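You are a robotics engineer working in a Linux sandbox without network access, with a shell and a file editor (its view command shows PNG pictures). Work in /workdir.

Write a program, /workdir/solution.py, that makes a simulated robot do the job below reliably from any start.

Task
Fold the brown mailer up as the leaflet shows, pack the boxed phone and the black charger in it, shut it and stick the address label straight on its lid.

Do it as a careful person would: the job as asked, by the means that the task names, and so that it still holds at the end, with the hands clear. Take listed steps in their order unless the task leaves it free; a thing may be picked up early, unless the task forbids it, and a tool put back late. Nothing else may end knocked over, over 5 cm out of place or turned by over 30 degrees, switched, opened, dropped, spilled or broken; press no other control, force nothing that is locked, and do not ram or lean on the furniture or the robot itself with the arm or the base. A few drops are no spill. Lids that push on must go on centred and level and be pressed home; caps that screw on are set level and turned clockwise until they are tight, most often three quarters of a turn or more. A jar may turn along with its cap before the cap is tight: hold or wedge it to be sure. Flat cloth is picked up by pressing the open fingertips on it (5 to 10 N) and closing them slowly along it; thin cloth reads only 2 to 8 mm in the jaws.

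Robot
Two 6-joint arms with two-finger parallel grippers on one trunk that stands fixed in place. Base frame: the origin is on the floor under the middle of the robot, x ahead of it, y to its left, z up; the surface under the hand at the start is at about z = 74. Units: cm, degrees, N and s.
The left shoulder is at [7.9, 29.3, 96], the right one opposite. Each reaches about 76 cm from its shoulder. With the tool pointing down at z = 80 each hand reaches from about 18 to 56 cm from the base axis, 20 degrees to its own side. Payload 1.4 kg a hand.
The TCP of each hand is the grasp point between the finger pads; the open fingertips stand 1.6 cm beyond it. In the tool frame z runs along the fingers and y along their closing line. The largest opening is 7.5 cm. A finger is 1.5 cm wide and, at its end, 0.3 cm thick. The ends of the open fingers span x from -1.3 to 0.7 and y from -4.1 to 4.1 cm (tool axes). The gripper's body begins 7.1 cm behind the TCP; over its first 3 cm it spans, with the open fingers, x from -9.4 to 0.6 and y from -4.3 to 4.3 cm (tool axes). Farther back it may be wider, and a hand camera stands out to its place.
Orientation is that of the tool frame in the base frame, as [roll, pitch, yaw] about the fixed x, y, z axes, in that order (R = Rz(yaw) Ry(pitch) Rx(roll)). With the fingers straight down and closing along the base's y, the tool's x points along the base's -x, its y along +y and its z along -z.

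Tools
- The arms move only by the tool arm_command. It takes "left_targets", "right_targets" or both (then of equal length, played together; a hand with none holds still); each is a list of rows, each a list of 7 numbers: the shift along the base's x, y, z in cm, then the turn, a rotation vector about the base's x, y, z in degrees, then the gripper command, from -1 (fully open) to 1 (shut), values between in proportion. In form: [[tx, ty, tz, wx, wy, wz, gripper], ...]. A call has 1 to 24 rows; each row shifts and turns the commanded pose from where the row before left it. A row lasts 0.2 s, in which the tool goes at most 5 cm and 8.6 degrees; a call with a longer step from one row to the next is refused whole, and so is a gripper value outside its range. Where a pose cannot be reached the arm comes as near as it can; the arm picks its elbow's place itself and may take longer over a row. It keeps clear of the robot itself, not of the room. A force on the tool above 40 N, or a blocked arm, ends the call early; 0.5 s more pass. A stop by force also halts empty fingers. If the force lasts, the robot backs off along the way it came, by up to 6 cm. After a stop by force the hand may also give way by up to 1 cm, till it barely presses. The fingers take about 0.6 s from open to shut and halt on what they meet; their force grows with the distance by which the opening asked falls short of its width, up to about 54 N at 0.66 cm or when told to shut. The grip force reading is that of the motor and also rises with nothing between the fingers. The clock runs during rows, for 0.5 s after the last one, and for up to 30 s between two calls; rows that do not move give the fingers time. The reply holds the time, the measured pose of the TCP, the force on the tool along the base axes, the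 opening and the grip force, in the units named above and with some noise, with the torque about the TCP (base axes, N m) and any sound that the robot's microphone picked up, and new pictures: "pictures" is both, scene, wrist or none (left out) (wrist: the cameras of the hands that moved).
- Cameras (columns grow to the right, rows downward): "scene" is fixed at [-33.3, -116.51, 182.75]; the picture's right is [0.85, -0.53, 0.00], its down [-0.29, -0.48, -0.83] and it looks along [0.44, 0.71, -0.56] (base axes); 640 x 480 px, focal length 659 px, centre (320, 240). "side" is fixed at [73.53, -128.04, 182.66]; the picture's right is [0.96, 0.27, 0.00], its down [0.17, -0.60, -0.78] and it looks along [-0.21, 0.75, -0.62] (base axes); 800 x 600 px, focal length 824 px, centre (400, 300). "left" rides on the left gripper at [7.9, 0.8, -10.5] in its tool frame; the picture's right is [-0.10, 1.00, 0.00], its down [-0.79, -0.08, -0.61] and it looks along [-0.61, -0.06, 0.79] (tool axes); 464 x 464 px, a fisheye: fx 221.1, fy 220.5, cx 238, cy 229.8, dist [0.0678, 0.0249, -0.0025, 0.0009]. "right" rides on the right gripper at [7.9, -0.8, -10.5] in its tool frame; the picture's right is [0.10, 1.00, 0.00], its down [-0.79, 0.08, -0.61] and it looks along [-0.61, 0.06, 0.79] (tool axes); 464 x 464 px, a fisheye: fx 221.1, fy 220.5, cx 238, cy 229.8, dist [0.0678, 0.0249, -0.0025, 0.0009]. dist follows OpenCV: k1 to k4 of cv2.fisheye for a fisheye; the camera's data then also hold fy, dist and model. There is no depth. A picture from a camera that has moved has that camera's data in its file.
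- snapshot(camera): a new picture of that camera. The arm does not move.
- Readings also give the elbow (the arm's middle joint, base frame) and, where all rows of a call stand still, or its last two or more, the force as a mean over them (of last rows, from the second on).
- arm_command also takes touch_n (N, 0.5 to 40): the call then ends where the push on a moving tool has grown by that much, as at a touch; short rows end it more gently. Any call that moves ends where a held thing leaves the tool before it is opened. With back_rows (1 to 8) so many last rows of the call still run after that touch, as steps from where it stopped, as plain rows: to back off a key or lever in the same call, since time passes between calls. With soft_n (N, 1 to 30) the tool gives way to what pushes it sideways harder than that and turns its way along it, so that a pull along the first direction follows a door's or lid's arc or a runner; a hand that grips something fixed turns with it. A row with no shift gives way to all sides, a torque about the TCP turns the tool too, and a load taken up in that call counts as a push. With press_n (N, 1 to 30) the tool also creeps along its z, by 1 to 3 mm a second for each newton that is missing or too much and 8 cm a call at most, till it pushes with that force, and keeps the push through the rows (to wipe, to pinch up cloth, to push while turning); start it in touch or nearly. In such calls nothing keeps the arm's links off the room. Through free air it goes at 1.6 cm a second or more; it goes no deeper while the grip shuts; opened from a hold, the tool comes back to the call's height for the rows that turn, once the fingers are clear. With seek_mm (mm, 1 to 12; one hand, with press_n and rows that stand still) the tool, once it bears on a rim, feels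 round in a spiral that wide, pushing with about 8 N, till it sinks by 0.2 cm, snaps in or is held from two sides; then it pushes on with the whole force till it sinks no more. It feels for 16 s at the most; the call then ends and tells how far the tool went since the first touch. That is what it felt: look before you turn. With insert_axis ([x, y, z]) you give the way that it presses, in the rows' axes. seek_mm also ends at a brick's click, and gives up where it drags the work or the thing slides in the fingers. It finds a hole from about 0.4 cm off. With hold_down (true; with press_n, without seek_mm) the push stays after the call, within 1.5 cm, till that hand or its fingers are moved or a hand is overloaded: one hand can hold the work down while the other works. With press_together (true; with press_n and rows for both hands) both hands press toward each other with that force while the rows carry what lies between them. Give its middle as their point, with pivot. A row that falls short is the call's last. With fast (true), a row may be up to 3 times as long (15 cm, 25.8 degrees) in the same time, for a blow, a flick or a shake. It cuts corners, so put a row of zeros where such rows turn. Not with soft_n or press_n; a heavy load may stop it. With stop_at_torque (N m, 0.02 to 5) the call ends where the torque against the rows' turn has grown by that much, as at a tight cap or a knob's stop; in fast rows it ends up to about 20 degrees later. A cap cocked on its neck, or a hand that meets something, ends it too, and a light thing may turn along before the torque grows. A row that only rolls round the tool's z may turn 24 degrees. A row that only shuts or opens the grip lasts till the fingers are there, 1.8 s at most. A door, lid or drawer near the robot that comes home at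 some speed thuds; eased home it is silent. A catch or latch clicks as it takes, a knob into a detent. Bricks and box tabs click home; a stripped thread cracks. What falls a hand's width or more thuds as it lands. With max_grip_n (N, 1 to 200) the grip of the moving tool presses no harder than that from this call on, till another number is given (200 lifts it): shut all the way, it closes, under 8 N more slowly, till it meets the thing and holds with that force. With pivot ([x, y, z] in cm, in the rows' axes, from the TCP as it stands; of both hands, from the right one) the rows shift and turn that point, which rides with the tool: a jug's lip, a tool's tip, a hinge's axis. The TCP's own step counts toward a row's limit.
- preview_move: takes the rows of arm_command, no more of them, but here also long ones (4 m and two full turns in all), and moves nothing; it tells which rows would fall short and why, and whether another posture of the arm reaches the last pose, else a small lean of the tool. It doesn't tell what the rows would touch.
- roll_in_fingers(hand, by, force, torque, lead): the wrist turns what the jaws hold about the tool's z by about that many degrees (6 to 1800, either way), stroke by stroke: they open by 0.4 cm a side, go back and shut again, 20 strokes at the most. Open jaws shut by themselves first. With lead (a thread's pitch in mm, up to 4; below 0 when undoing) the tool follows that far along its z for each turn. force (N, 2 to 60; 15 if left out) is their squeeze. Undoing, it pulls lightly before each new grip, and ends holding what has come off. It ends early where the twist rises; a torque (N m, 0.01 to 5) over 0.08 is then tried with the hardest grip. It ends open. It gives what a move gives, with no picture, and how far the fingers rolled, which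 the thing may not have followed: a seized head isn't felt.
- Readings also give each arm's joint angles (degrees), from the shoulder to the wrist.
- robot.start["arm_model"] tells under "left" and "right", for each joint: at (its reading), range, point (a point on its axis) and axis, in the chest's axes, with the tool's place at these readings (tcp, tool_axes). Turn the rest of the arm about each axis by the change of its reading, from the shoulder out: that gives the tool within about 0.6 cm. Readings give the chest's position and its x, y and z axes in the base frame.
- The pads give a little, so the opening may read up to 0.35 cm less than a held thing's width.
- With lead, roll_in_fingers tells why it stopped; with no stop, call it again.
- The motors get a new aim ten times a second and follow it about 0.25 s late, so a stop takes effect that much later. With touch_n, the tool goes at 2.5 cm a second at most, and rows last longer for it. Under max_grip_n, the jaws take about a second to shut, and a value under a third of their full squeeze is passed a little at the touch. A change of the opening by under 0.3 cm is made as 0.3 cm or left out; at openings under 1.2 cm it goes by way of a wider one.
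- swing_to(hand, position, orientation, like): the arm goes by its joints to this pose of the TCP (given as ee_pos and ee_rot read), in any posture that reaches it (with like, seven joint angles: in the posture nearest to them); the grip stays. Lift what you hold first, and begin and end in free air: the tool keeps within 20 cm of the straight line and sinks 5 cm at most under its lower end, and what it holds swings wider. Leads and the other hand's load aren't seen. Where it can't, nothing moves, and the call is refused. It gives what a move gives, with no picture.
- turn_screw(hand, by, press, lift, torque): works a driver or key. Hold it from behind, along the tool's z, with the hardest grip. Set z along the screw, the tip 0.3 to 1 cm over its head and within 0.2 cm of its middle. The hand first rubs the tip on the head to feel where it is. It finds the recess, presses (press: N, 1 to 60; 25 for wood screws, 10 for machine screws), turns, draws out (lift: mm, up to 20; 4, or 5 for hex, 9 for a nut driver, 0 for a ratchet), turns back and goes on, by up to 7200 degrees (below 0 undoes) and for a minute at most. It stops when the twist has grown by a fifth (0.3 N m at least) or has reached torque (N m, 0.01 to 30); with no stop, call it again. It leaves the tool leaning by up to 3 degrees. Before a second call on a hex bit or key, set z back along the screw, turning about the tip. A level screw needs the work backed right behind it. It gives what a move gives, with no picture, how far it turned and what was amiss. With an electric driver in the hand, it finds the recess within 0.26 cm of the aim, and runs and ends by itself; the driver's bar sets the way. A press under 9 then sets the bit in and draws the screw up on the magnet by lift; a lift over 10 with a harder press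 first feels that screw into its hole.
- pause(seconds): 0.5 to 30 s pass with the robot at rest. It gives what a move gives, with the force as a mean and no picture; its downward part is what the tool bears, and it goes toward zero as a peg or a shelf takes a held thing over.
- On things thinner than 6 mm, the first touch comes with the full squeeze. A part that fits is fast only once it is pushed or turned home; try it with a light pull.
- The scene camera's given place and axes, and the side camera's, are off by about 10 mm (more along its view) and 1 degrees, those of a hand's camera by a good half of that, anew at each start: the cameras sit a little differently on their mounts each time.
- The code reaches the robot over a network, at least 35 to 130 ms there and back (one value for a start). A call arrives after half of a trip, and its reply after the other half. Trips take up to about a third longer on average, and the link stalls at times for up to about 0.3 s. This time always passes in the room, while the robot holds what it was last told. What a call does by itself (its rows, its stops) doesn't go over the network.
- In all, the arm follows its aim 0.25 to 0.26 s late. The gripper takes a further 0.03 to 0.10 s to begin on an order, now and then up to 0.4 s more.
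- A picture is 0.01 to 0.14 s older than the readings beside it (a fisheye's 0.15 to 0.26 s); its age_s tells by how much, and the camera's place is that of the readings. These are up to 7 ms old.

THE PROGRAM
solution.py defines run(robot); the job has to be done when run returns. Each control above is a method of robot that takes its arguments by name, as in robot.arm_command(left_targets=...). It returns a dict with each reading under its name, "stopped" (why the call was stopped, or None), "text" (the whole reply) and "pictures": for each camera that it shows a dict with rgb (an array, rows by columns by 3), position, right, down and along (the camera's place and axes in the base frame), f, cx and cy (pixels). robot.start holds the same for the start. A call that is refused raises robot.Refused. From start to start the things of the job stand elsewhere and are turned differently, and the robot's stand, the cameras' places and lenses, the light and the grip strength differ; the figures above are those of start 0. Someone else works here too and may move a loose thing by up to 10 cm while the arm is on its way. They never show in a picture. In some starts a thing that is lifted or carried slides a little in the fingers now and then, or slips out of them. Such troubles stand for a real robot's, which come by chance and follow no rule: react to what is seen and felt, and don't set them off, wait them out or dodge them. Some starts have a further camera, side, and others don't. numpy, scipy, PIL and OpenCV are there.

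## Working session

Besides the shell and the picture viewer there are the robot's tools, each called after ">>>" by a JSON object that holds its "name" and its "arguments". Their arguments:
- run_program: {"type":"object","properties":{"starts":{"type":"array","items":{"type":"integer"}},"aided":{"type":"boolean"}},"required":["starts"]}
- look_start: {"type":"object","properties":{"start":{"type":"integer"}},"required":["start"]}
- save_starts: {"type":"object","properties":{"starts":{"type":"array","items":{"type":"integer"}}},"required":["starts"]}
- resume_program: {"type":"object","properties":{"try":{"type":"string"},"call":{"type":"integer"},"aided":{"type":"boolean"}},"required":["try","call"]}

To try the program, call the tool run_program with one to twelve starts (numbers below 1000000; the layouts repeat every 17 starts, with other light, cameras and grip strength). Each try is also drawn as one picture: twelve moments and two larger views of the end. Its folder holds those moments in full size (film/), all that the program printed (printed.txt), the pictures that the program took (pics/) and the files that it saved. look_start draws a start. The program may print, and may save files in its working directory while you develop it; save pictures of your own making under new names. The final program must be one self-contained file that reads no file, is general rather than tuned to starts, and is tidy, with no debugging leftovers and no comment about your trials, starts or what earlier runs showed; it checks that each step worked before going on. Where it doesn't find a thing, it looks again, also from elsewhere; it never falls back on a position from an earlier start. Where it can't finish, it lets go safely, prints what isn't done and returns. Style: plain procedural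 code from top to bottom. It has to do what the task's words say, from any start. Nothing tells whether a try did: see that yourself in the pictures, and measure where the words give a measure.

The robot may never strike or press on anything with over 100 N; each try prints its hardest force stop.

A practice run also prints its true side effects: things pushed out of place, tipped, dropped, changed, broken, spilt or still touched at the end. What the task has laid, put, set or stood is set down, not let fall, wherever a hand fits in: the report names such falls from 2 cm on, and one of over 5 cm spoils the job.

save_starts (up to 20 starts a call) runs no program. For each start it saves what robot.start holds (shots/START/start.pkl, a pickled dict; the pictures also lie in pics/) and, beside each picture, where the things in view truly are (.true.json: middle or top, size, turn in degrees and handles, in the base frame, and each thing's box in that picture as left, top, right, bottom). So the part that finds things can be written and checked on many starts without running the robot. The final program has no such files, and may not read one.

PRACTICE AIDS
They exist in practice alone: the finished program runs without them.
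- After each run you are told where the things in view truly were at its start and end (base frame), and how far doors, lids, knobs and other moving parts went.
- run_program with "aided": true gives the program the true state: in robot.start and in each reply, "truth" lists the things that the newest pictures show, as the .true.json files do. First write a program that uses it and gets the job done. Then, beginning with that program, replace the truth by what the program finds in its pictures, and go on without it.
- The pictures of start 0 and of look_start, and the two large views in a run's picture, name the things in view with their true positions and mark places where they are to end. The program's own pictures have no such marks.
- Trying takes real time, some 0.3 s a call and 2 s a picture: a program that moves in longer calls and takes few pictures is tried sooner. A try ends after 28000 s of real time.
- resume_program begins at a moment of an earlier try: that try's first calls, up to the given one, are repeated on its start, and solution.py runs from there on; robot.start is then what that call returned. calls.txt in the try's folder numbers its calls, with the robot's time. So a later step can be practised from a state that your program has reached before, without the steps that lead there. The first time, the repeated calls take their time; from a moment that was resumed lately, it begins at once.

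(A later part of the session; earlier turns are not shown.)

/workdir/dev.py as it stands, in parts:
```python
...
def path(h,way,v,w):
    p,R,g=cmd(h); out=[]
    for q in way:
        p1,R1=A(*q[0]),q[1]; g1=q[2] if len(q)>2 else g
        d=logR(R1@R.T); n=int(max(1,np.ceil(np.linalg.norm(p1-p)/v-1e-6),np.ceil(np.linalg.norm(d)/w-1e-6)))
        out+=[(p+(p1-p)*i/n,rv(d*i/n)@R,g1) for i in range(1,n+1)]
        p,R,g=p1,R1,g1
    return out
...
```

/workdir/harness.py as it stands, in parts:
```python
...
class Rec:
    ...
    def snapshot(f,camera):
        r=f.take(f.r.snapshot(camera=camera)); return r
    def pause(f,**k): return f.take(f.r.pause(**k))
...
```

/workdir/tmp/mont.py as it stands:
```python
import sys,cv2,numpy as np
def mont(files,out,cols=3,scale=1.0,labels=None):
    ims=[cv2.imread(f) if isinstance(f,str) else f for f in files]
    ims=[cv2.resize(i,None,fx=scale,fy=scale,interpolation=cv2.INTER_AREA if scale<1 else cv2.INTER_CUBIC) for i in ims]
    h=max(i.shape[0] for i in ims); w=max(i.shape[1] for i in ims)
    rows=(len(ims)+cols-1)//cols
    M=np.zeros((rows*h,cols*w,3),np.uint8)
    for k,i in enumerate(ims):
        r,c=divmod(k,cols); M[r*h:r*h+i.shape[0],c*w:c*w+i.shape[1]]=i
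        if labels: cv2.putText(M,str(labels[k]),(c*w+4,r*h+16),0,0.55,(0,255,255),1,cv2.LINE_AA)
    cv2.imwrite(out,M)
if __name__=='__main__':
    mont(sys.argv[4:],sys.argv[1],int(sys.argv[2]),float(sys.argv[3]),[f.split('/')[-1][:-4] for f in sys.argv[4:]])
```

```bash
cd /workdir; for s in 155 157 166; do echo == $s; wc -l runs/134_start$s/calls.txt; ls runs/134_start$s/pics | wc -l; ls runs/134_start$s/pics | tr '\n' ' ' | head -c 2500; echo; done; head -50 runs/134_start155/calls.txt; cat tmp/v.py; cat harness.py
```

```text
== 155
492 runs/134_start155/calls.txt
198
000_left.json 000_left.png 000_right.json 000_right.png 000_scene.json 000_scene.png 000_side.json 000_side.png 002_left.json 002_left.png 003_right.json 003_right.png 005_left.json 005_left.png 006_right.json 006_right.png 008_left.json 008_left.png 009_right.json 009_right.png 012_left.json 012_left.png 013_right.json 013_right.png 015_left.json 015_left.png 016_right.json 016_right.png 019_left.json 019_left.png 021_left.json 021_left.png 023_left.json 023_left.png 026_left.json 026_left.png 028_left.json 028_left.png 031_left.json 031_left.png 033_left.json 033_left.png 035_left.json 035_left.png 039_right.json 039_right.png 041_right.json 041_right.png 044_right.json 044_right.png 046_right.json 046_right.png 049_right.json 049_right.png 051_right.json 051_right.png 054_right.json 054_right.png 056_right.json 056_right.png 061_right.json 061_right.png 063_right.json 063_right.png 074_right.json 074_right.png 076_right.json 076_right.png 080_left.json 080_left.png 081_right.json 081_right.png 083_right.json 083_right.png 086_right.json 086_right.png 101_right.json 101_right.png 103_right.json 103_right.png 119_right.json 119_right.png 121_right.json 121_right.png 125_left.json 125_left.png 126_right.json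 126_right.png 140_left.json 140_left.png 141_right.json 141_right.png 154_left.json 154_left.png 155_right.json 155_right.png 169_left.json 169_left.png 170_right.json 170_right.png 182_left.json 182_left.png 183_right.json 183_right.png 206_left.json 206_left.png 207_right.json 207_right.png 236_left.json 236_left.png 237_right.json 237_right.png 257_left.json 257_left.png 258_right.json 258_right.png 277_left.json 277_left.png 278_right.json 278_right.png 294_right.json 294_right.png 321_right.json 321_right.png 352_left.json 352_left.png 358_right.json 358_right.png 360_right.json 360_right.png 374_left.json 374_left.png 375_right.json 375_right.png 378_right.json 378_right.png 381_right.json 381_right.png 394_left.json 394_left.png 395_right.json 395_right.png 409_left.json 409_left.png 410_right.json 410_right.png 424_left.json 424_left.png 425_right.json 425_right.png 437_left.json 437_left.png 438_right.json 438_right.png 457_left.json 457_left.png 458_right.json 458_right.png 464_left.json 464_left.png 465_right.json 465_right.png 467_left.json 467_left.png 483_left.json 483_left.png 484_right.json 484_right.png 486_left.json 486_left.png 488_left.json 488_left.png 499_right.json 499_right.png 501_right.json 501_right.png 503_right.json 503_rig
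== 157
489 runs/134_start157/calls.txt
198
000_left.json 000_left.png 000_right.json 000_right.png 000_scene.json 000_scene.png 000_side.json 000_side.png 002_left.json 002_left.png 003_right.json 003_right.png 005_left.json 005_left.png 006_right.json 006_right.png 008_left.json 008_left.png 009_right.json 009_right.png 012_left.json 012_left.png 013_right.json 013_right.png 015_left.json 015_left.png 016_right.json 016_right.png 019_left.json 019_left.png 021_left.json 021_left.png 023_left.json 023_left.png 026_left.json 026_left.png 028_left.json 028_left.png 031_left.json 031_left.png 033_left.json 033_left.png 035_left.json 035_left.png 039_right.json 039_right.png 041_right.json 041_right.png 044_right.json 044_right.png 046_right.json 046_right.png 049_right.json 049_right.png 051_right.json 051_right.png 054_right.json 054_right.png 056_right.json 056_right.png 061_right.json 061_right.png 063_right.json 063_right.png 078_right.json 078_right.png 080_right.json 080_right.png 096_right.json 096_right.png 099_right.json 099_right.png 102_left.json 102_left.png 103_right.json 103_right.png 121_left.json 121_left.png 122_right.json 122_right.png 135_left.json 135_left.png 136_right.json 136_right.png 151_left.json 151_left.png 152_right.json 152_right.png 164_left.json 164_left.png 165_right.json 165_right.png 188_left.json 188_left.png 189_right.json 189_right.png 218_left.json 218_left.png 219_right.json 219_right.png 239_left.json 239_left.png 240_right.json 240_right.png 260_left.json 260_left.png 261_right.json 261_right.png 277_right.json 277_right.png 302_right.json 302_right.png 330_left.json 330_left.png 336_right.json 336_right.png 338_right.json 338_right.png 352_left.json 352_left.png 353_right.json 353_right.png 357_right.json 357_right.png 359_right.json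 359_right.png 368_left.json 368_left.png 369_right.json 369_right.png 373_right.json 373_right.png 375_right.json 375_right.png 388_left.json 388_left.png 389_right.json 389_right.png 403_left.json 403_left.png 404_right.json 404_right.png 418_left.json 418_left.png 419_right.json 419_right.png 431_left.json 431_left.png 432_right.json 432_right.png 451_left.json 451_left.png 452_right.json 452_right.png 458_left.json 458_left.png 459_right.json 459_right.png 461_left.json 461_left.png 477_left.json 477_left.png 478_right.json 478_right.png 480_left.json 480_left.png 482_left.json 482_left.png 493_right.json 493_right.png 495_right.json 495_right.png 497_right.json 497_right.png 499_right.json 499_right.png 502_right.json 502_rig
== 166
486 runs/134_start166/calls.txt
194
000_left.json 000_left.png 000_right.json 000_right.png 000_scene.json 000_scene.png 000_side.json 000_side.png 002_left.json 002_left.png 003_right.json 003_right.png 005_left.json 005_left.png 006_right.json 006_right.png 009_left.json 009_left.png 010_right.json 010_right.png 012_left.json 012_left.png 013_right.json 013_right.png 015_left.json 015_left.png 016_right.json 016_right.png 019_left.json 019_left.png 021_left.json 021_left.png 023_left.json 023_left.png 026_left.json 026_left.png 028_left.json 028_left.png 031_left.json 031_left.png 033_left.json 033_left.png 035_left.json 035_left.png 039_right.json 039_right.png 041_right.json 041_right.png 044_right.json 044_right.png 046_right.json 046_right.png 049_right.json 049_right.png 051_right.json 051_right.png 054_right.json 054_right.png 056_right.json 056_right.png 062_right.json 062_right.png 064_right.json 064_right.png 068_left.json 068_left.png 069_right.json 069_right.png 085_left.json 085_left.png 086_right.json 086_right.png 100_left.json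 100_left.png 101_right.json 101_right.png 116_left.json 116_left.png 117_right.json 117_right.png 130_left.json 130_left.png 131_right.json 131_right.png 154_left.json 154_left.png 155_right.json 155_right.png 180_left.json 180_left.png 181_right.json 181_right.png 208_left.json 208_left.png 209_right.json 209_right.png 229_left.json 229_left.png 230_right.json 230_right.png 249_left.json 249_left.png 250_right.json 250_right.png 266_right.json 266_right.png 294_right.json 294_right.png 327_left.json 327_left.png 333_right.json 333_right.png 335_right.json 335_right.png 349_left.json 349_left.png 350_right.json 350_right.png 353_right.json 353_right.png 356_right.json 356_right.png 365_left.json 365_left.png 366_right.json 366_right.png 370_right.json 370_right.png 372_right.json 372_right.png 385_left.json 385_left.png 386_right.json 386_right.png 400_left.json 400_left.png 401_right.json 401_right.png 415_left.json 415_left.png 416_right.json 416_right.png 428_left.json 428_left.png 429_right.json 429_right.png 448_left.json 448_left.png 449_right.json 449_right.png 456_left.json 456_left.png 457_right.json 457_right.png 459_left.json 459_left.png 474_left.json 474_left.png 475_right.json 475_right.png 477_left.json 477_left.png 479_left.json 479_left.png 491_right.json 491_right.png 493_right.json 493_right.png 495_right.json 495_right.png 497_right.json 497_right.png 499_right.json 499_right.png 501_right.json 501_right.png 503_right.json 503_right
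1 1.8 s arm_command
2 1.8 s snapshot
3 1.9 s snapshot
4 3.5 s arm_command
5 3.6 s snapshot
6 3.7 s snapshot
7 4.9 s arm_command
8 4.9 s snapshot
9 5.3 s snapshot
10 7.2 s arm_command
11 7.3 s snapshot
12 7.5 s snapshot
13 9.1 s arm_command
14 9.2 s snapshot
15 9.5 s snapshot
16 11.7 s arm_command
17 11.7 s snapshot
18 13.6 s arm_command
19 13.7 s snapshot
20 16.1 s arm_command
21 16.2 s snapshot
22 19.1 s arm_command
23 19.1 s snapshot
24 23.3 s arm_command
25 23.3 s snapshot
26 26.2 s arm_command
27 26.2 s snapshot
28 28.5 s arm_command
29 28.5 s snapshot
30 30.9 s arm_command
31 30.9 s snapshot
32 34.8 s arm_command
33 36.8 s arm_command
34 36.8 s snapshot
35 38.9 s arm_command
36 38.9 s snapshot
37 41.2 s arm_command
38 41.2 s snapshot
39 44.5 s arm_command
40 44.6 s snapshot
41 49.0 s arm_command
42 49.0 s snapshot
43 52.2 s arm_command
44 52.2 s snapshot
45 54.6 s arm_command
46 54.6 s snapshot
47 56.9 s arm_command
48 57.0 s snapshot
49 60.9 s arm_command
50 69.8 s arm_command
# usage: v.py run cam cols scale [from to] [crop x0 y0 x1 y1]
import glob,cv2,sys,os
sys.path.insert(0,'/workdir/tmp')
from mont import mont
a=sys.argv
d=glob.glob(f'/workdir/runs/{a[1]}*')[0]
fs=sorted((f for c in a[2].split(',') for f in glob.glob(f'{d}/pics/*{c}.png')),key=lambda f:int(os.path.basename(f).split('_')[0]))
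fs=[f for f in fs if not os.path.basename(f).startswith('000')]
if len(a)>6: fs=fs[int(a[5]):int(a[6])]
ims=[]
for f in fs:
    i=cv2.imread(f)
    if i.shape[0]==464: i=i[::-1,::-1].copy()
    if len(a)>7: x0,y0,x1,y1=map(int,a[7:11]); i=i[y0:y1,x0:x1]
    ims.append(i)
print(len(fs)); mont(ims,'/workdir/tmp/a.png',int(a[3]),float(a[4]),[os.path.basename(f)[:-4] for f in fs])
# dev only: recorder + checkpoints around the program in src/
import sys,os,pickle,glob,traceback,importlib,time,json
sys.path[:0]=['/workdir/src','/workdir']
import numpy as np
np.set_printoptions(precision=2,suppress=True,linewidth=220,legacy='1.25')
import p9_main as M, p4_calib, p2_arm
from p9_main import *
MODS=[m for k,m in sys.modules.items() if re.match(r'p\d\w?_',k)]
def patch(name,f):
    for m in MODS:
        if hasattr(m,name): setattr(m,name,f)
D=SimpleNamespace(n=0,truth={},step='',cam='side',film=False,views=0,split=None,also=None)
def log(*a):
    with open('log.txt','a') as f: print(*a,file=f)
def ab(n): return {'base':'tip','back':'bk','front':'fw','lid':'lid','flap':'flap'}.get(n) or ''.join(w[0] for w in n.replace('brown mailer ','').split())
def tstate(all=False):
    out={ab(k):round(t['now']) for k,t in D.truth.items() if 'now' in t and (all or abs(t['now'])>3)}
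    m=D.truth.get('brown mailer'); s=f"M({m['centre'][0]},{m['centre'][1]},{m['yaw']+90:.0f},t{m['tilt']})" if m else ''
    if 'label' in D.step:
        l=D.truth.get('address label'); f=D.truth.get('label feeder',{}); a=m['yaw']+90
        rel=(vec(*l['centre'])-m['centre'])@rot_z(a)
        return s+f" lid={out.get('lid')} L{l['centre']} rel{rel[:2].round(1)} yaw{wrapped(l['yaw']+90-a):.0f} t{l['tilt']} z{l['foot_top_z']} fd{f.get('centre')}"
    return s+' '+' '.join(f'{k}={v}' for k,v in sorted(out.items()))
def where():
    fr=[x for x in traceback.extract_stack() if '/src/p' in x.filename and x.name not in('move','play','carry_out','go','grip','travel','photograph','<listcomp>','<dictcomp>','<genexpr>')]
    return '>'.join(f'{x.name}:{x.lineno}' for x in fr[-2:])
BIG=('robot','views','reading','sightings','wood','mat','zone','free','arm','mount','places')
class Rec:
    def __init__(f,robot): f.r=robot; f.start=robot.start; f.Refused=robot.Refused; f.take(robot.start,0)
    def take(f,r,n=1):
        D.n+=n
        for t in r.get('truth') or []: D.truth[t['name']]=t
        return r
    def small(f):
        with open('small.pkl','ab') as g: pickle.dump((D.n,{k:v for k,v in vars(S).items() if k not in BIG},tstate()),g)
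    def snapshot(f,camera):
        r=f.take(f.r.snapshot(camera=camera)); return r
    def pause(f,**k): return f.take(f.r.pause(**k))
    def preview_move(f,**k): D.n+=1; return f.r.preview_move(**k)
    def arm_command(f,**k):
        keys=[x for x in k if x.endswith('_targets')]; n=len(k[keys[0]])
        if D.film and D.split and where().endswith(tuple(D.split[1:])) and n>D.split[0]:
            for i in range(0,n,D.split[0]):
                r=f.arm_command(**{**k,**{x:k[x][i:i+D.split[0]] for x in keys}})
                if r['stopped']: break
            return r
        f.small()
        with open('rows.pkl','ab') as g: pickle.dump((D.n+1,k),g)
        film=D.film and not where().startswith(D.skip); r=f.take(f.r.arm_command(**k)); S.reading=r; out=[]
        for h in HANDS:
            if h+'_targets' in k or film:
                t=fingertip(h) if hasattr(S,'mailer') else vec(0,0,0)
                out.append(f"{h[0].upper()}{t.round(1)} w{r[h+'_gripper_width']:.2f} g{r[h+'_grip_force']:.0f} F{np.round(r[h+'_contact_force']).astype(int)}".replace('  ',' '))
        short=[v for x,v in r.items() if 'out of reach' in x]; n=D.n
        if film: f.take(f.r.snapshot(camera=D.cam))
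        if film and D.also: f.take(f.r.snapshot(camera=D.also))
        log(f'#{n}',where(),*out,r.get('heard') or '',('STOP '+r['stopped'][:90]) if r['stopped'] else '',('SHORT '+short[0]) if short else '',tstate() if film else '')
        return r
class Strict(Exception): pass
def checkpoint(index):
    D.marks[index]=(D.n,S.reading['time'],pickle.dumps(({k:v for k,v in vars(S).items() if k not in('robot','reading','views')},D.truth)))
    pickle.dump(D.marks,open('marks.pkl','wb'))
def run(robot,until=None,film=(),extra=None,resume=None,skip=('look','zzz'),keep=True,split=None,pre=None,at=None,lead=None,start=None):
    D.split=split; rec=Rec(robot); first=0; D.marks={}; D.skip=tuple(skip)
    D.cam='side' if robot.start['time']>0 or 'side' in robot.start['pictures'] else 'scene'
    if robot.start['time']>0:
        t=robot.start['time']; cands=[]
        for p in sorted(glob.glob(f'/workdir/runs/{resume}*/marks.pkl')):
            marks=pickle.load(open(p,'rb')); cands+=[(abs(v[1]-t),k,marks) for k,v in marks.items()]
        e,first,marks=min(cands,key=lambda c:c[:2]); D.marks={k:v for k,v in marks.items() if k<first}
        if at:
            first=max(k for k,v in marks.items() if v[0]<=at); D.marks={k:v for k,v in marks.items() if k<=first}
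        D.n=marks[first][0]; state,D.truth=pickle.loads(marks[first][2]); S.carried=None; S.locked=set(); vars(S).update(state); S.robot,S.reading=rec,robot.start
        if at:
            D.n=at; small={}; n=0; g=os.path.exists(os.path.dirname(p)+'/small.pkl') and open(os.path.dirname(p)+'/small.pkl','rb')
            while g:
                n,small,_=pickle.load(g)
                if n>=at: break
            vars(S).update(small); log('at',n); first=first+1 if start is None else start
        D.cam=getattr(S,'devcam','side'); log('resumed',first,round(e,2))
    else: set_up(rec); S.devcam=D.cam
    if pre: pre()
    if getattr(D,'strict',True) and robot.start['time']>0: patch('back_off',lambda:(_ for _ in ()).throw(Strict('strict')))
    if robot.start['time']>0:
        def few(name,act,check):
            for _ in range(getattr(D,'tries',1)):
                if attempt(name,act) is False: attempt('back off',M.back_off)
                if attempt(name,check): return True
        M.carry_out=few
    real_photo=p4_calib.photograph
    def photo(hand):
        snap=rec.snapshot; got={}
        def spy(camera): r=snap(camera); got.update(r['pictures'][camera]); return r
        rec.snapshot=spy; v=real_photo(hand); rec.snapshot=snap; v.n=D.n
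        if keep:
            with open('views.pkl','ab') as f: pickle.dump((D.n,D.step,where(),hand,got,{k:x for k,x in S.reading.items() if k not in('pictures','text','truth','arm_model')},dict(S.error),getattr(S,'mailer',None),dict(D.truth)),f)
        return v
    patch('photograph',photo)
    if hasattr(M,'look'):
        real_look=M.look
        def look(*a,**k):
            t0=time.process_time(); r=real_look(*a,**k); m=S.mailer
            log(f"   LOOK {m.origin[0]:.1f},{m.origin[1]:.1f},{heading(m.axes):.0f} z{m.origin[2]-74:.1f} m{getattr(m,'match',0):.2f} {time.process_time()-t0:.0f}s",' '.join(f'{ab(k)}={v:.0f}' for k,v in sorted(m.folds.items()) if abs(v)>3),'| T',tstate()); return r
        patch('look',look)
    real_see=M.see_label
    def see(*a):
        l=real_see(*a); log('   LOOK label',*((round(l.match,2),(l.origin-S.lid.origin)@S.lid.axes,rotvec(S.lid.axes.T@l.axes).round(1)) if l else ['none']),'| T',tstate()); return l
    patch('see_label',see)
    real_find=M.find
    def find(name,view):
        t=real_find(name,view); T=D.truth.get({'phone':'boxed phone','charger':'black charger','label':'address label'}[name],{})
        if D.step!='find the things': log('   LOOK find',name,round(t.score,2),t.origin[:2].round(1),round(heading(t.axes)),'| T',T.get('centre'),T.get('yaw'),T.get('tilt'))
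        return t
    patch('find',find)
    real_plan=M.plan_room
    def plan():
        real_plan()
        for name,t in S.things.items():
            T=D.truth.get({'phone':'boxed phone','charger':'black charger','label':'address label'}[name],{}); log('   NOTE',name,round(getattr(t,'score',-1),2),t.origin[:2].round(1),round(heading(t.axes)),'| T',T.get('centre'),T.get('yaw'))
        log('   NOTE mailer',S.mailer.origin[:2].round(1),round(heading(S.mailer.axes)),len(S.sightings),S.first,'place',S.place.origin[:2],S.side_place.origin[:2],'| T',tstate())
    patch('plan_room',plan)
    M.print=lambda *a:(print(*a),log(*a))
    try:
        pickle.dump(D.marks,open('marks.pkl','wb'))
        if lead: D.film=bool(film); lead()
        for index,(name,act,check) in list(enumerate(M.STEPS))[first:]:
            S.reading=rec.take(robot.pause(seconds=.5))
            D.step=name; checkpoint(index)
            if until is not None and index>until: break
            D.film=index in film; log(f'== {index} {name} @{D.n}'); t0=time.process_time(); ok=M.carry_out(name,act,check); log(f'   done cpu {time.process_time()-t0:.0f}s',tstate())
            if not ok: raise Trouble('failed four times')
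        if extra: D.film=False; extra()
    except (Trouble,Strict,robot.Refused) as e:
        print('TROUBLE',D.step,e); log('TROUBLE',e,'|'.join(f'{x.name}:{x.lineno}' for x in traceback.extract_tb(e.__traceback__)))
    print('end',D.step,tstate())
```

```bash
cd /workdir; cat > tmp/pp.py <<'E'
# usage: pp.py RUN cols scale name name ...
import sys,glob,cv2
sys.path.insert(0,'/workdir/tmp')
from mont import mont
a=sys.argv
ims=[];names=[]
for spec in a[3:]:
    run,lst=spec.split(':')
    d=glob.glob(f'/workdir/runs/{run}*')[0]
    for n in lst.split(','):
        f=glob.glob(f'{d}/pics/{int(n):03d}_*.png')[0]
        i=cv2.imread(f)
        if i.shape[0]==464: i=i[::-1,::-1].copy()
        ims.append(i); names.append(run[-3:]+' '+f.split('/')[-1][:-4])
mont(ims,'/workdir/tmp/a.png',int(a[1]),float(a[2]),names)
E
python tmp/pp.py 4 0.8 134_start155:61,63,74,76,83,86,101,103 134_start157:357,359,373,375 134_start166:353,356,370,372
```

```text
(no output)
```

View /workdir/tmp/a.png

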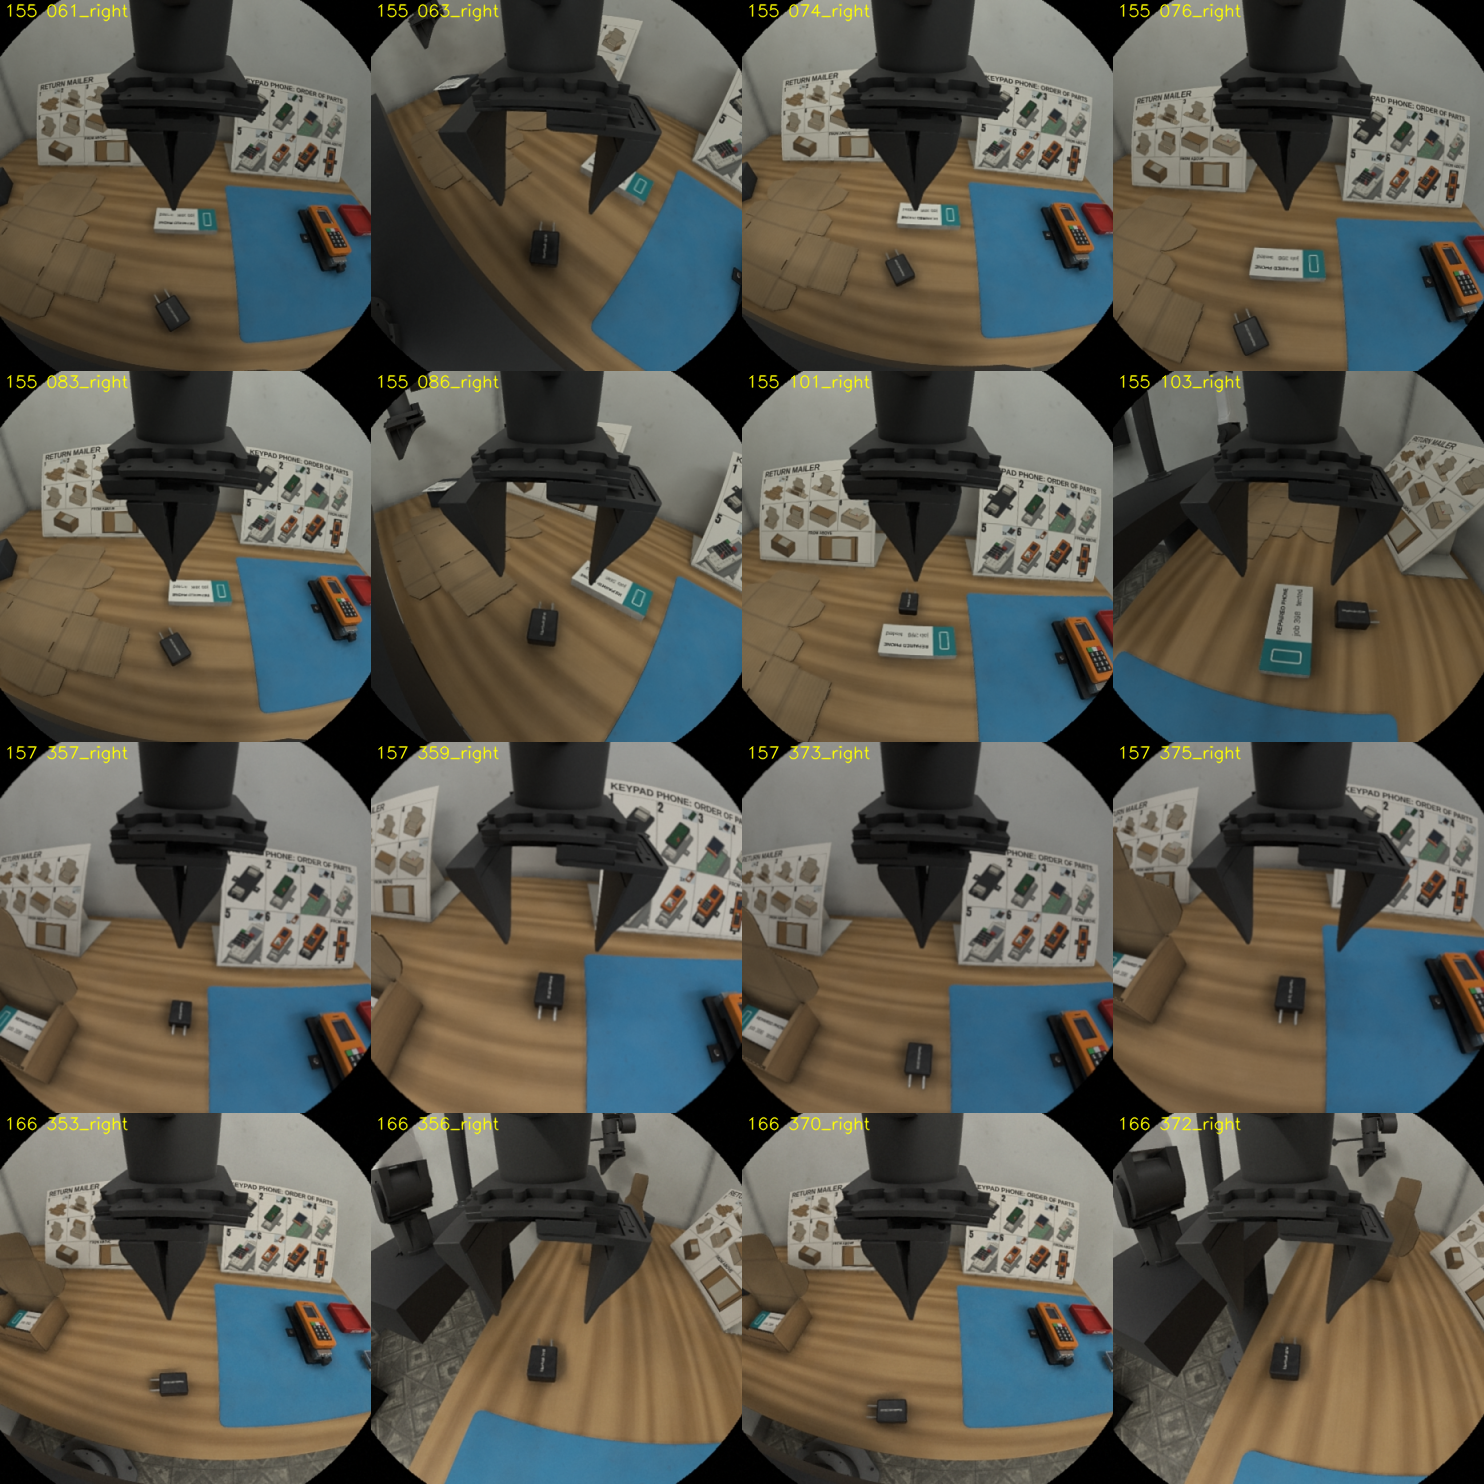

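```bash
cd /workdir; ls runs/134_start166/ runs/134_start166/film; awk '{printf "%s:%s:%s ", $1,$2,substr($4,1,4)} NR%12==0{print ""}' runs/134_start166/calls.txt | sed -n 9,17p; python tmp/pp.py 4 0.8 134_start166:130,131,154,155,180,181,208,209
```

```text
runs/134_start166/:
calls.txt
film
film.png
pics
printed.txt
solution.py

runs/134_start166/film:
00_0s.png
01_43s.png
02_71s.png
03_109s.png
04_152s.png
05_213s.png
06_266s.png
07_370s.png
08_514s.png
09_686s.png
10_768s.png
11_894s.png
97:149.0:arm_ 98:150.4:arm_ 99:152.0:arm_ 100:154.8:arm_ 101:157.2:arm_ 102:158.0:arm_ 103:159.6:arm_ 104:160.8:arm_ 105:161.8:arm_ 106:163.4:arm_ 107:163.5:snap 108:163.6:snap 
109:167.2:arm_ 110:169.6:arm_ 111:173.4:arm_ 112:175.0:arm_ 113:176.4:arm_ 114:178.2:arm_ 115:179.6:arm_ 116:181.0:arm_ 117:182.4:arm_ 118:184.2:arm_ 119:185.2:arm_ 120:186.2:arm_ 
121:187.2:arm_ 122:188.2:arm_ 123:189.4:arm_ 124:191.2:arm_ 125:192.2:arm_ 126:194.4:arm_ 127:197.8:arm_ 128:197.9:snap 129:198.0:snap 130:202.6:arm_ 131:206.2:arm_ 132:210.0:arm_ 
133:211.4:arm_ 134:212.4:arm_ 135:213.4:arm_ 136:214.7:arm_ 137:215.7:arm_ 138:216.8:arm_ 139:217.8:arm_ 140:218.8:arm_ 141:219.7:arm_ 142:220.8:arm_ 143:221.7:arm_ 144:222.9:arm_ 
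145:223.7:arm_ 146:224.9:arm_ 147:225.7:arm_ 148:226.9:arm_ 149:228.3:arm_ 150:231.7:arm_ 151:231.8:snap 152:231.9:snap 153:238.2:arm_ 154:241.9:arm_ 155:245.7:arm_ 156:246.9:arm_ 
157:247.9:arm_ 158:248.9:arm_ 159:249.9:arm_ 160:250.9:arm_ 161:251.9:arm_ 162:252.8:arm_ 163:253.6:arm_ 164:254.3:arm_ 165:255.2:arm_ 166:255.9:arm_ 167:256.8:arm_ 168:257.5:arm_ 
169:258.3:arm_ 170:259.1:arm_ 171:260.5:arm_ 172:263.0:arm_ 173:264.0:arm_ 174:266.2:arm_ 175:269.8:arm_ 176:269.9:snap 177:270.0:snap 178:276.9:arm_ 179:279.7:arm_ 180:282.5:arm_ 
181:283.7:arm_ 182:287.2:arm_ 183:289.1:arm_ 184:294.4:arm_ 185:297.4:arm_ 186:298.8:arm_ 187:302.4:arm_ 188:305.4:arm_ 189:307.2:arm_ 190:309.4:arm_ 191:310.8:arm_ 192:312.8:arm_ 
193:316.2:arm_ 194:316.3:snap 195:316.4:snap 196:321.5:arm_ 197:324.3:arm_ 198:327.4:arm_ 199:328.6:arm_ 200:333.1:arm_ 201:334.5:arm_ 202:339.8:arm_ 203:342.9:arm_ 204:344.3:arm_ 
```

View /workdir/tmp/a.png

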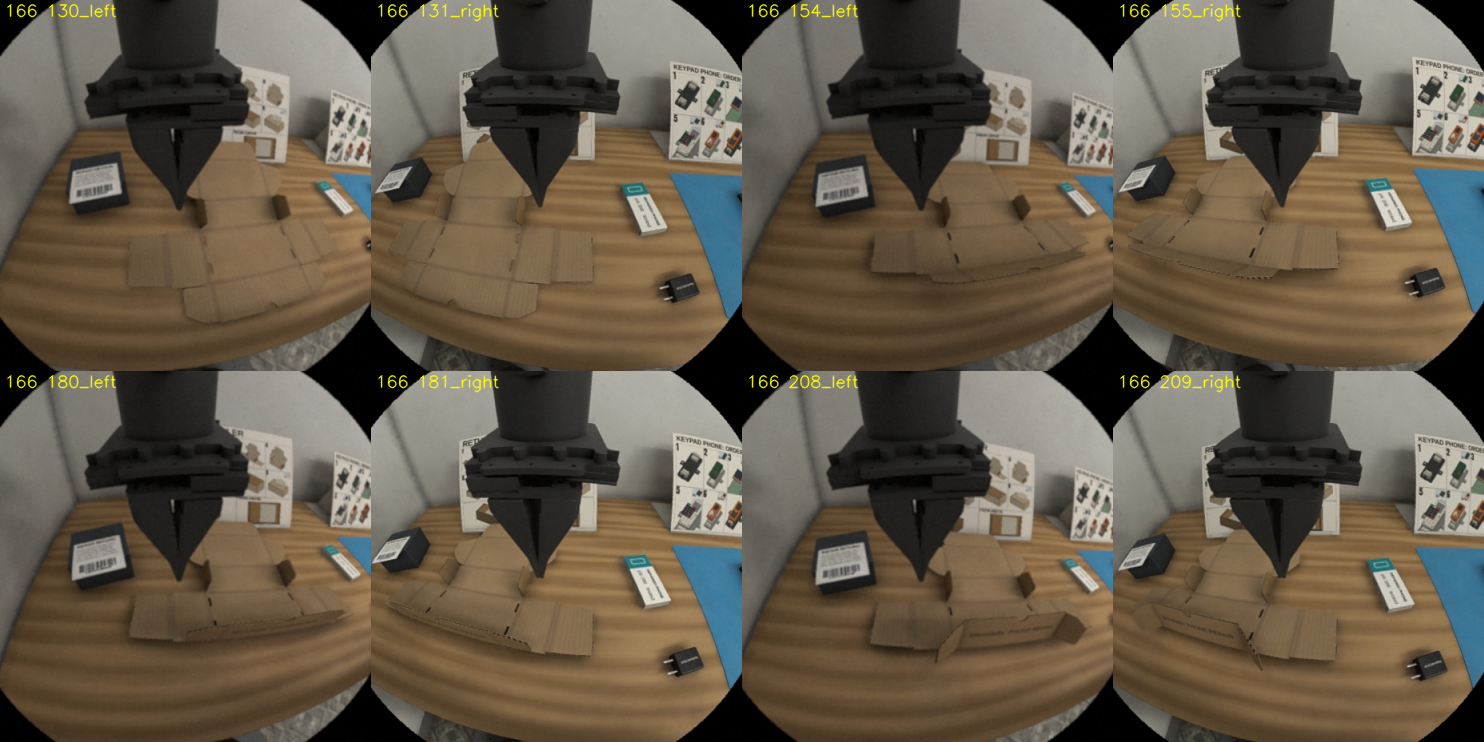

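```bash
cd /workdir; cp solution.py tmp/built_keep.py; cat > solution.py <<'E'
def run(robot):
    r = robot.pause(seconds=0.5)
    for k in r:
        if k not in ('pictures', 'text', 'truth'):
            print(k, r[k])
    for c in ('scene', 'left', 'right', 'side'):
        try:
            robot.snapshot(camera=c)
        except Exception as e:
            print(e)
E
```

```text
(no output)
```

>>> {"name": "resume_program", "arguments": {"try": "134_start166", "call": 145, "aided": true}}

```text
start 166: the program ran to its end; ended at 225 s after 5 calls; force stops 1, the hardest at 40 N; side effects: parcel is still touched; parcel front is still touched; picture: runs/135_start166/film.png
truly, at the start (base frame, cm): brown mailer middle [29.6, -7.1, 74.1], turned -85.0 degrees; boxed phone middle [49.1, -35.3, 74.8], turned -171.0 degrees; brown mailer inside top [30.0, -7.1, 74.3], turned -85.0 degrees; black charger middle [31.2, -38.1, 75.0], turned 99.0 degrees; address label middle [50.2, 29.7, 81.5], turned -76.0 degrees; brown mailer left outer wall middle [28.4, 5.9, 74.1], turned to -0.0 degrees (shut 90.0, open 0.0); brown mailer right inner wall middle [31.5, -27.2, 74.1], turned to 0.0 degrees (shut 90.0, open 0.0); brown mailer left wall top middle [28.1, 9.5, 74.1], turned to 0.0 degrees (shut 90.0, open 0.0); brown mailer right wall top middle [31.2, -23.7, 74.1], turned to 0.0 degrees (shut 90.0, open 0.0); brown mailer left front ear middle [20.1, 3.9, 74.1], turned to -0.0 degrees (shut 90.0, open 0.0); brown mailer left inner wall middle [27.8, 13.0, 74.1], turned to 0.0 degrees (shut 90.0, open 0.0); brown mailer right outer wall middle [30.9, -20.2, 74.1], turned to -0.0 degrees (shut 90.0, open 0.0); brown mailer left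 back ear middle [37.0, 5.5, 74.1], turned to 0.0 degrees (shut 90.0, open 0.0); brown mailer right back ear middle [39.2, -18.1, 74.1], turned to 0.0 degrees (shut 90.0, open 0.0); brown mailer right front ear middle [22.3, -19.7, 74.1], turned to -0.0 degrees (shut 90.0, open 0.0); brown mailer front wall middle [21.1, -7.9, 74.1], turned to -0.0 degrees (shut 90.0, open 0.0)
truly, at the end (base frame, cm): brown mailer middle [38.5, -0.2, 74.1], turned -92.0 degrees; boxed phone middle [49.1, -35.3, 74.8], turned -171.0 degrees; brown mailer inside top [38.9, -0.3, 74.3], turned -92.0 degrees; black charger middle [31.2, -38.1, 75.0], turned 99.0 degrees; address label middle [50.2, 29.7, 81.5], turned -76.0 degrees; brown mailer back wall middle [47.0, -0.5, 75.2], turned to 19.0 degrees (shut 90.0, open 0.0); brown mailer front wall middle [35.3, -0.2, 76.6], turned to 131.4 degrees (shut 90.0, open 0.0); brown mailer left front ear middle [35.5, 11.7, 76.5], turned to 0.2 degrees (shut 90.0, open 0.0); brown mailer left back ear middle [46.3, 8.9, 77.4], turned to 92.4 degrees (shut 90.0, open 0.0); brown mailer right back ear middle [45.8, -9.9, 77.4], turned to 90.5 degrees (shut 90.0, open 0.0); brown mailer left outer wall middle [38.9, 12.9, 74.2], turned to 0.1 degrees (shut 90.0, open 0.0); brown mailer right outer wall middle [38.2, -13.3, 74.2], turned to 0.2 degrees (shut 90.0, open 0.0); brown mailer right front ear middle [34.8, -12.0, 76.5], turned to -0.4 degrees (shut 90.0, open 0.0); brown mailer lid middle [55.0, -0.7, 78.0], turned to -0.0 degrees (shut 90.0, open 0.0); brown mailer left wall top middle [39.0, 16.4, 74.2], turned to -0.0 degrees (shut 90.0, open 0.0); brown mailer right wall top middle [38.1, -16.9, 74.2], turned to -0.0 degrees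 (shut 90.0, open 0.0)
truly, parts that move: brown mailer left outer wall turns from 90 (shut) to 0 (open) degrees: -0 at the start, -0 to 0.2 on the way, 0.1 at the end; brown mailer right inner wall turns from 90 (shut) to 0 (open) degrees: 0 at the start, 0 to 0 on the way, -0 at the end; brown mailer left wall top turns from 90 (shut) to 0 (open) degrees: 0 at the start, 0 to 0.1 on the way, -0 at the end; brown mailer right wall top turns from 90 (shut) to 0 (open) degrees: 0 at the start, 0 to 0 on the way, -0 at the end; brown mailer left front ear turns from 90 (shut) to 0 (open) degrees: -0 at the start, -6.4 to 0.2 on the way, 0.2 at the end; brown mailer left inner wall turns from 90 (shut) to 0 (open) degrees: 0 at the start, 0 to 0 on the way, 0 at the end; brown mailer right outer wall turns from 90 (shut) to 0 (open) degrees: -0 at the start, -0 to 1.2 on the way, 0.2 at the end; brown mailer left back ear turns from 90 (shut) to 0 (open) degrees: 0 at the start, 0 to 172 on the way, 92.4 at the end
stopped None
time 224.8
left_ee_pos [38.93, 3.06, 79.62]
left_ee_rot [177.6, 29.2, 89.6]
left_contact_force [-0.9, -0.7, 3.5]
left_mean force [-0.95, 0.28, 3.02]
left_torque [-0.02, 0.15, -0.02]
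left_gripper_width 5.89
left_grip_force 0.7
left_joint angles [35.1, 33.4, 0.0, 106.3, 20.7, 67.9, -50.8]
left_elbow [19.5, 20.51, 118.02]
right_ee_pos [41.36, -1.13, 76.68]
right_ee_rot [148.1, 2.9, 173.6]
right_contact_force [0.3, 0.3, 1.3]
right_mean force [-0.49, 0.02, 0.55]
right_torque [0.07, 0.05, 0.01]
right_gripper_width 0.0
right_grip_force 0.0
right_joint angles [27.4, 46.1, 0.0, 98.3, 14.4, 65.5, 37.7]
right_elbow [24.7, -20.31, 114.29]
chest position [-0.02, 0.0, 96.0]
chest axes [[1.0, 0.0, 0.0001], [0.0, 1.0, 0.0], [-0.0001, 0.0, 1.0]]
stops so far 1, the hardest at 40 N
```

```bash
cd /workdir; cp tmp/built_keep.py solution.py; ls runs/135_start166/pics | tail; tail -12 runs/135_start166/calls.txt; python - <<'E'
import sys,glob,cv2
sys.path.insert(0,'/workdir/tmp')
from mont import mont
fs=sorted(glob.glob('runs/135_start166/pics/*.png'))[-4:]
ims=[cv2.resize(cv2.imread(f),(640,560)) for f in fs]
mont(ims,'tmp/a.png',2,1.0,[f.split('/')[-1] for f in fs])
E
```

```text
177_scene.json
177_scene.png
178_left.json
178_left.png
179_right.json
179_right.png
180_side.json
180_side.png
139 217.8 s arm_command
140 218.8 s arm_command
141 219.7 s arm_command
142 220.8 s arm_command
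143 221.7 s arm_command
144 222.9 s arm_command
145 223.7 s arm_command
146 224.8 s pause
147 224.8 s snapshot
148 225.0 s snapshot
149 225.1 s snapshot
150 225.2 s snapshot
```

View /workdir/tmp/a.png

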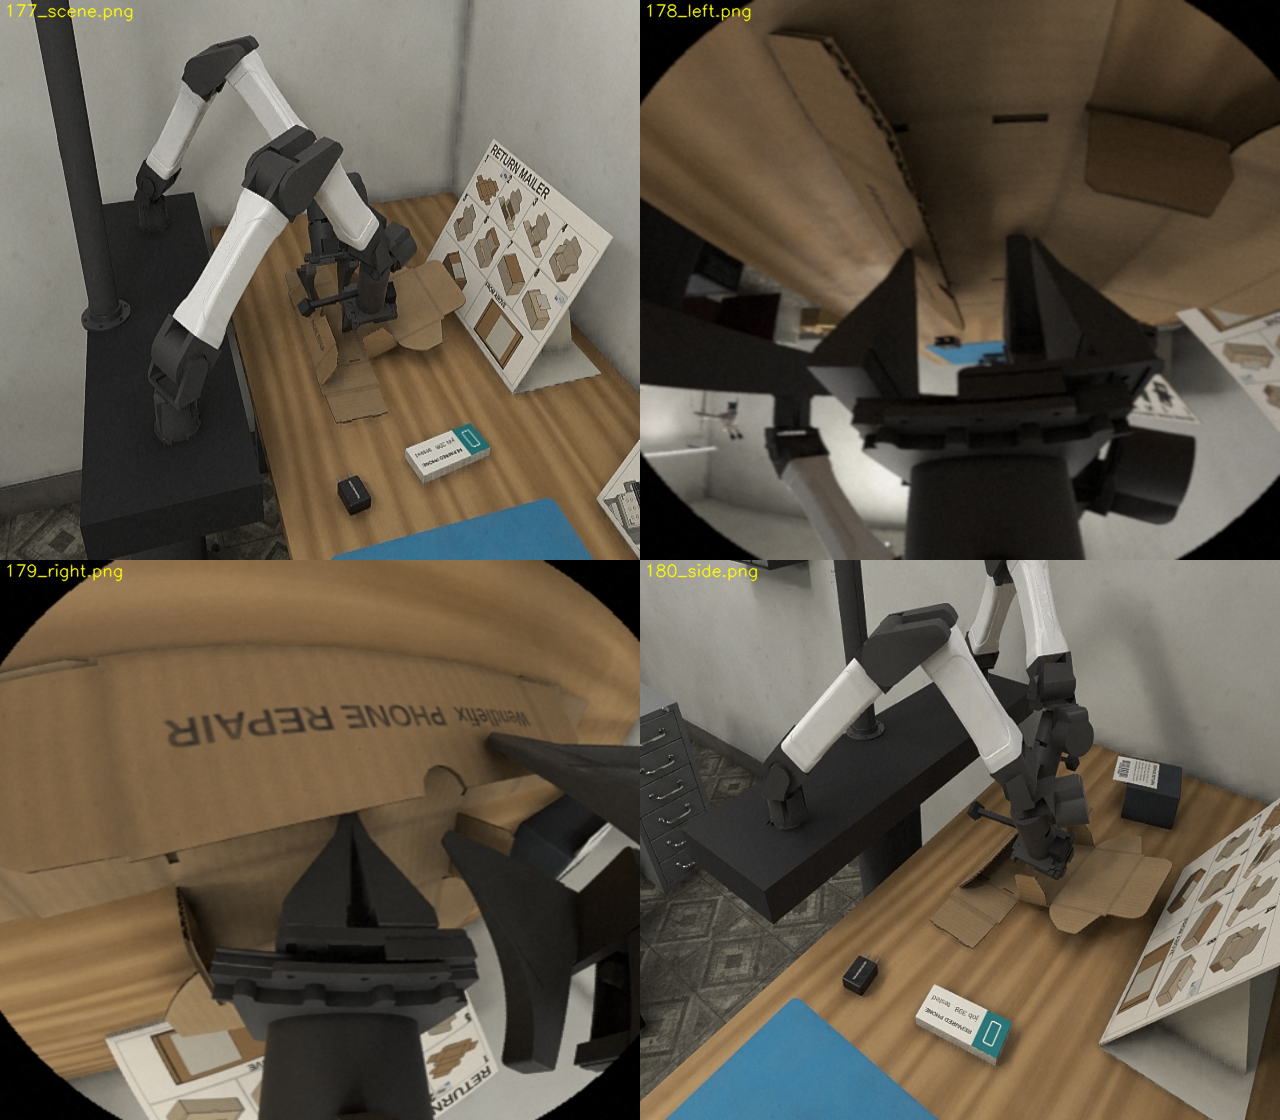

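```bash
cd /workdir; cat > solution.py <<'E'
def run(robot):
    for r in (robot.start, robot.pause(seconds=0.5)):
        for k in r:
            if 'force' in k or 'ee_' in k or 'joint' in k or 'torque' in k:
                print(k, r[k])
E
grep -h "push_front_wall" runs/133_start1*/log.txt | head -40 | cut -c1-170
```

```text
#140 lift_front_wall:151>push_front_wall:123 L[-5.7 4.1 4.6] w7.50 g1 F[-2 -1 -3]    
#141 lift_front_wall:151>push_front_wall:123 L[-5.3 4.1 5. ] w7.50 g2 F[-5 1 -3]    
#142 lift_front_wall:151>push_front_wall:123 L[-4.6 4.  5.7] w7.50 g2 F[-4 1 -1]    
#143 lift_front_wall:151>push_front_wall:123 L[-2.4 3.9 6.9] w7.13 g2 F[-6 2 -2]    
#144 lift_front_wall:151>push_front_wall:123 L[-2.1 3.7 6.2] w6.45 g2 F[-7 3 1]    
#145 lift_front_wall:151>push_front_wall:126 L[-5.8 3.5 4.4] w7.38 g0 F[1 0 1]    
#146 lift_front_wall:151>push_front_wall:127 L[-8.7 5.  7.7] w7.38 g0 F[1 0 0]    
#155 fold_front_wall:164>push_front_wall:123 L[-6.2 3.3 4.3] w7.50 g0 F[ 0 0 -2]    
#156 fold_front_wall:164>push_front_wall:123 L[-5.5 3.3 4.7] w7.50 g0 F[-3 0 -2]    
#157 fold_front_wall:164>push_front_wall:123 L[-4.4 3.4 5.5] w7.50 g0 F[-4 0 -3]    
#158 fold_front_wall:164>push_front_wall:123 L[-3.6 3.4 5.9] w7.13 g1 F[-4 1 -2]    
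#159 fold_front_wall:164>push_front_wall:123 L[-3.3 3.5 5.8] w6.67 g2 F[-6 2 0]    
#160 fold_front_wall:164>push_front_wall:123 L[-2.5 3.5 5.9] w6.67 g2 F[-7 1 0]    
#161 fold_front_wall:164>push_front_wall:123 L[-1.3 3.5 5.8] w6.20 g2 F[-7 1 0]    
#162 fold_front_wall:164>push_front_wall:123 L[-0.  3.5 5.2] w5.92 g1 F[-5 2 2]    
#163 fold_front_wall:164>push_front_wall:123 L[1. 3.5 4.3] w5.92 g1 F[-6 2 4]    
#164 fold_front_wall:164>push_front_wall:123 L[1.2 3.5 3.9] w5.92 g2 F[-6 2 6]    
#165 fold_front_wall:164>push_front_wall:123 L[1.4 3.6 3.6] w5.92 g2 F[-7 2 9]    
#166 fold_front_wall:164>push_front_wall:123 L[1.6 3.6 3.4] w5.95 g2 F[-7 3 11]    
#167 fold_front_wall:164>push_front_wall:123 L[1.7 3.6 3.2] w5.95 g3 F[-9 2 12]    
#168 fold_front_wall:164>push_front_wall:123 L[1.9 3.6 2.9] w5.95 g2 F[-7 4 17]    
#169 fold_front_wall:164>push_front_wall:123 L[2. 3.6 2.6] w5.95 g2 F[-4 1 15]    
#170 fold_front_wall:164>push_front_wall:123 L[2.2 3.6 2.2] w5.92 g2 F[-3 0 14]    
#171 fold_front_wall:164>push_front_wall:123 L[2.2 3.6 2.1] w5.92 g1 F[-4 1 14]    
#172 fold_front_wall:164>push_front_wall:125 L[2. 3.5 1.9] w5.92 g1 F[-2 2 19]    
#173 fold_front_wall:164>push_front_wall:126 L[-3.8 3.7 5.3] w7.10 g0 F[ 3 -2 -1]    
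#174 fold_front_wall:164>push_front_wall:127 L[-6. 5. 9.] w7.10 g0 F[ 3 -1 -1]    
#142 lift_front_wall:151>push_front_wall:123 L[-6.  4.2 4.3] w7.47 g1 F[-1 -1 -2]    
#143 lift_front_wall:151>push_front_wall:123 L[-5.7 4.2 4.7] w7.47 g2 F[-4 1 -4]    
#144 lift_front_wall:151>push_front_wall:123 L[-5.2 4.3 5.1] w7.47 g3 F[-7 2 -3]    
#145 lift_front_wall:151>push_front_wall:123 L[-0.1 2.2 9. ] w7.44 g0 F[ 1 -1 -1]    
#146 lift_front_wall:151>push_front_wall:126 L[-6.  3.7 4.1] w7.32 g0 F[ 1 -1 -2]    
#147 lift_front_wall:151>push_front_wall:127 L[-8.9 5.3 7.4] w7.32 g0 F[ 3 -2 -2]    
#162 lift_front_wall:151>push_front_wall:123 L[-6.  3.9 3.9] w7.50 g0 F[-2 0 -4]    
#163 lift_front_wall:151>push_front_wall:123 L[-5.6 4.  4.4] w7.50 g0 F[-2 0 -4]    
#164 lift_front_wall:151>push_front_wall:123 L[-4.8 4.1 5.2] w7.50 g1 F[-4 4 -3]    
#165 lift_front_wall:151>push_front_wall:123 L[-2.7 3.9 6.6] w7.50 g0 F[-4 4 -2]    
#166 lift_front_wall:151>push_front_wall:123 L[-2.7 3.9 5.9] w6.54 g2 F[-7 4 2]    
#167 lift_front_wall:151>push_front_wall:123 L[-2.1 4.  6. ] w6.54 g2 F[-7 2 0]    
#168 lift_front_wall:151>push_front_wall:126 L[-6.2 3.4 3.7] w7.32 g0 F[ 2 -2 -1]    
```

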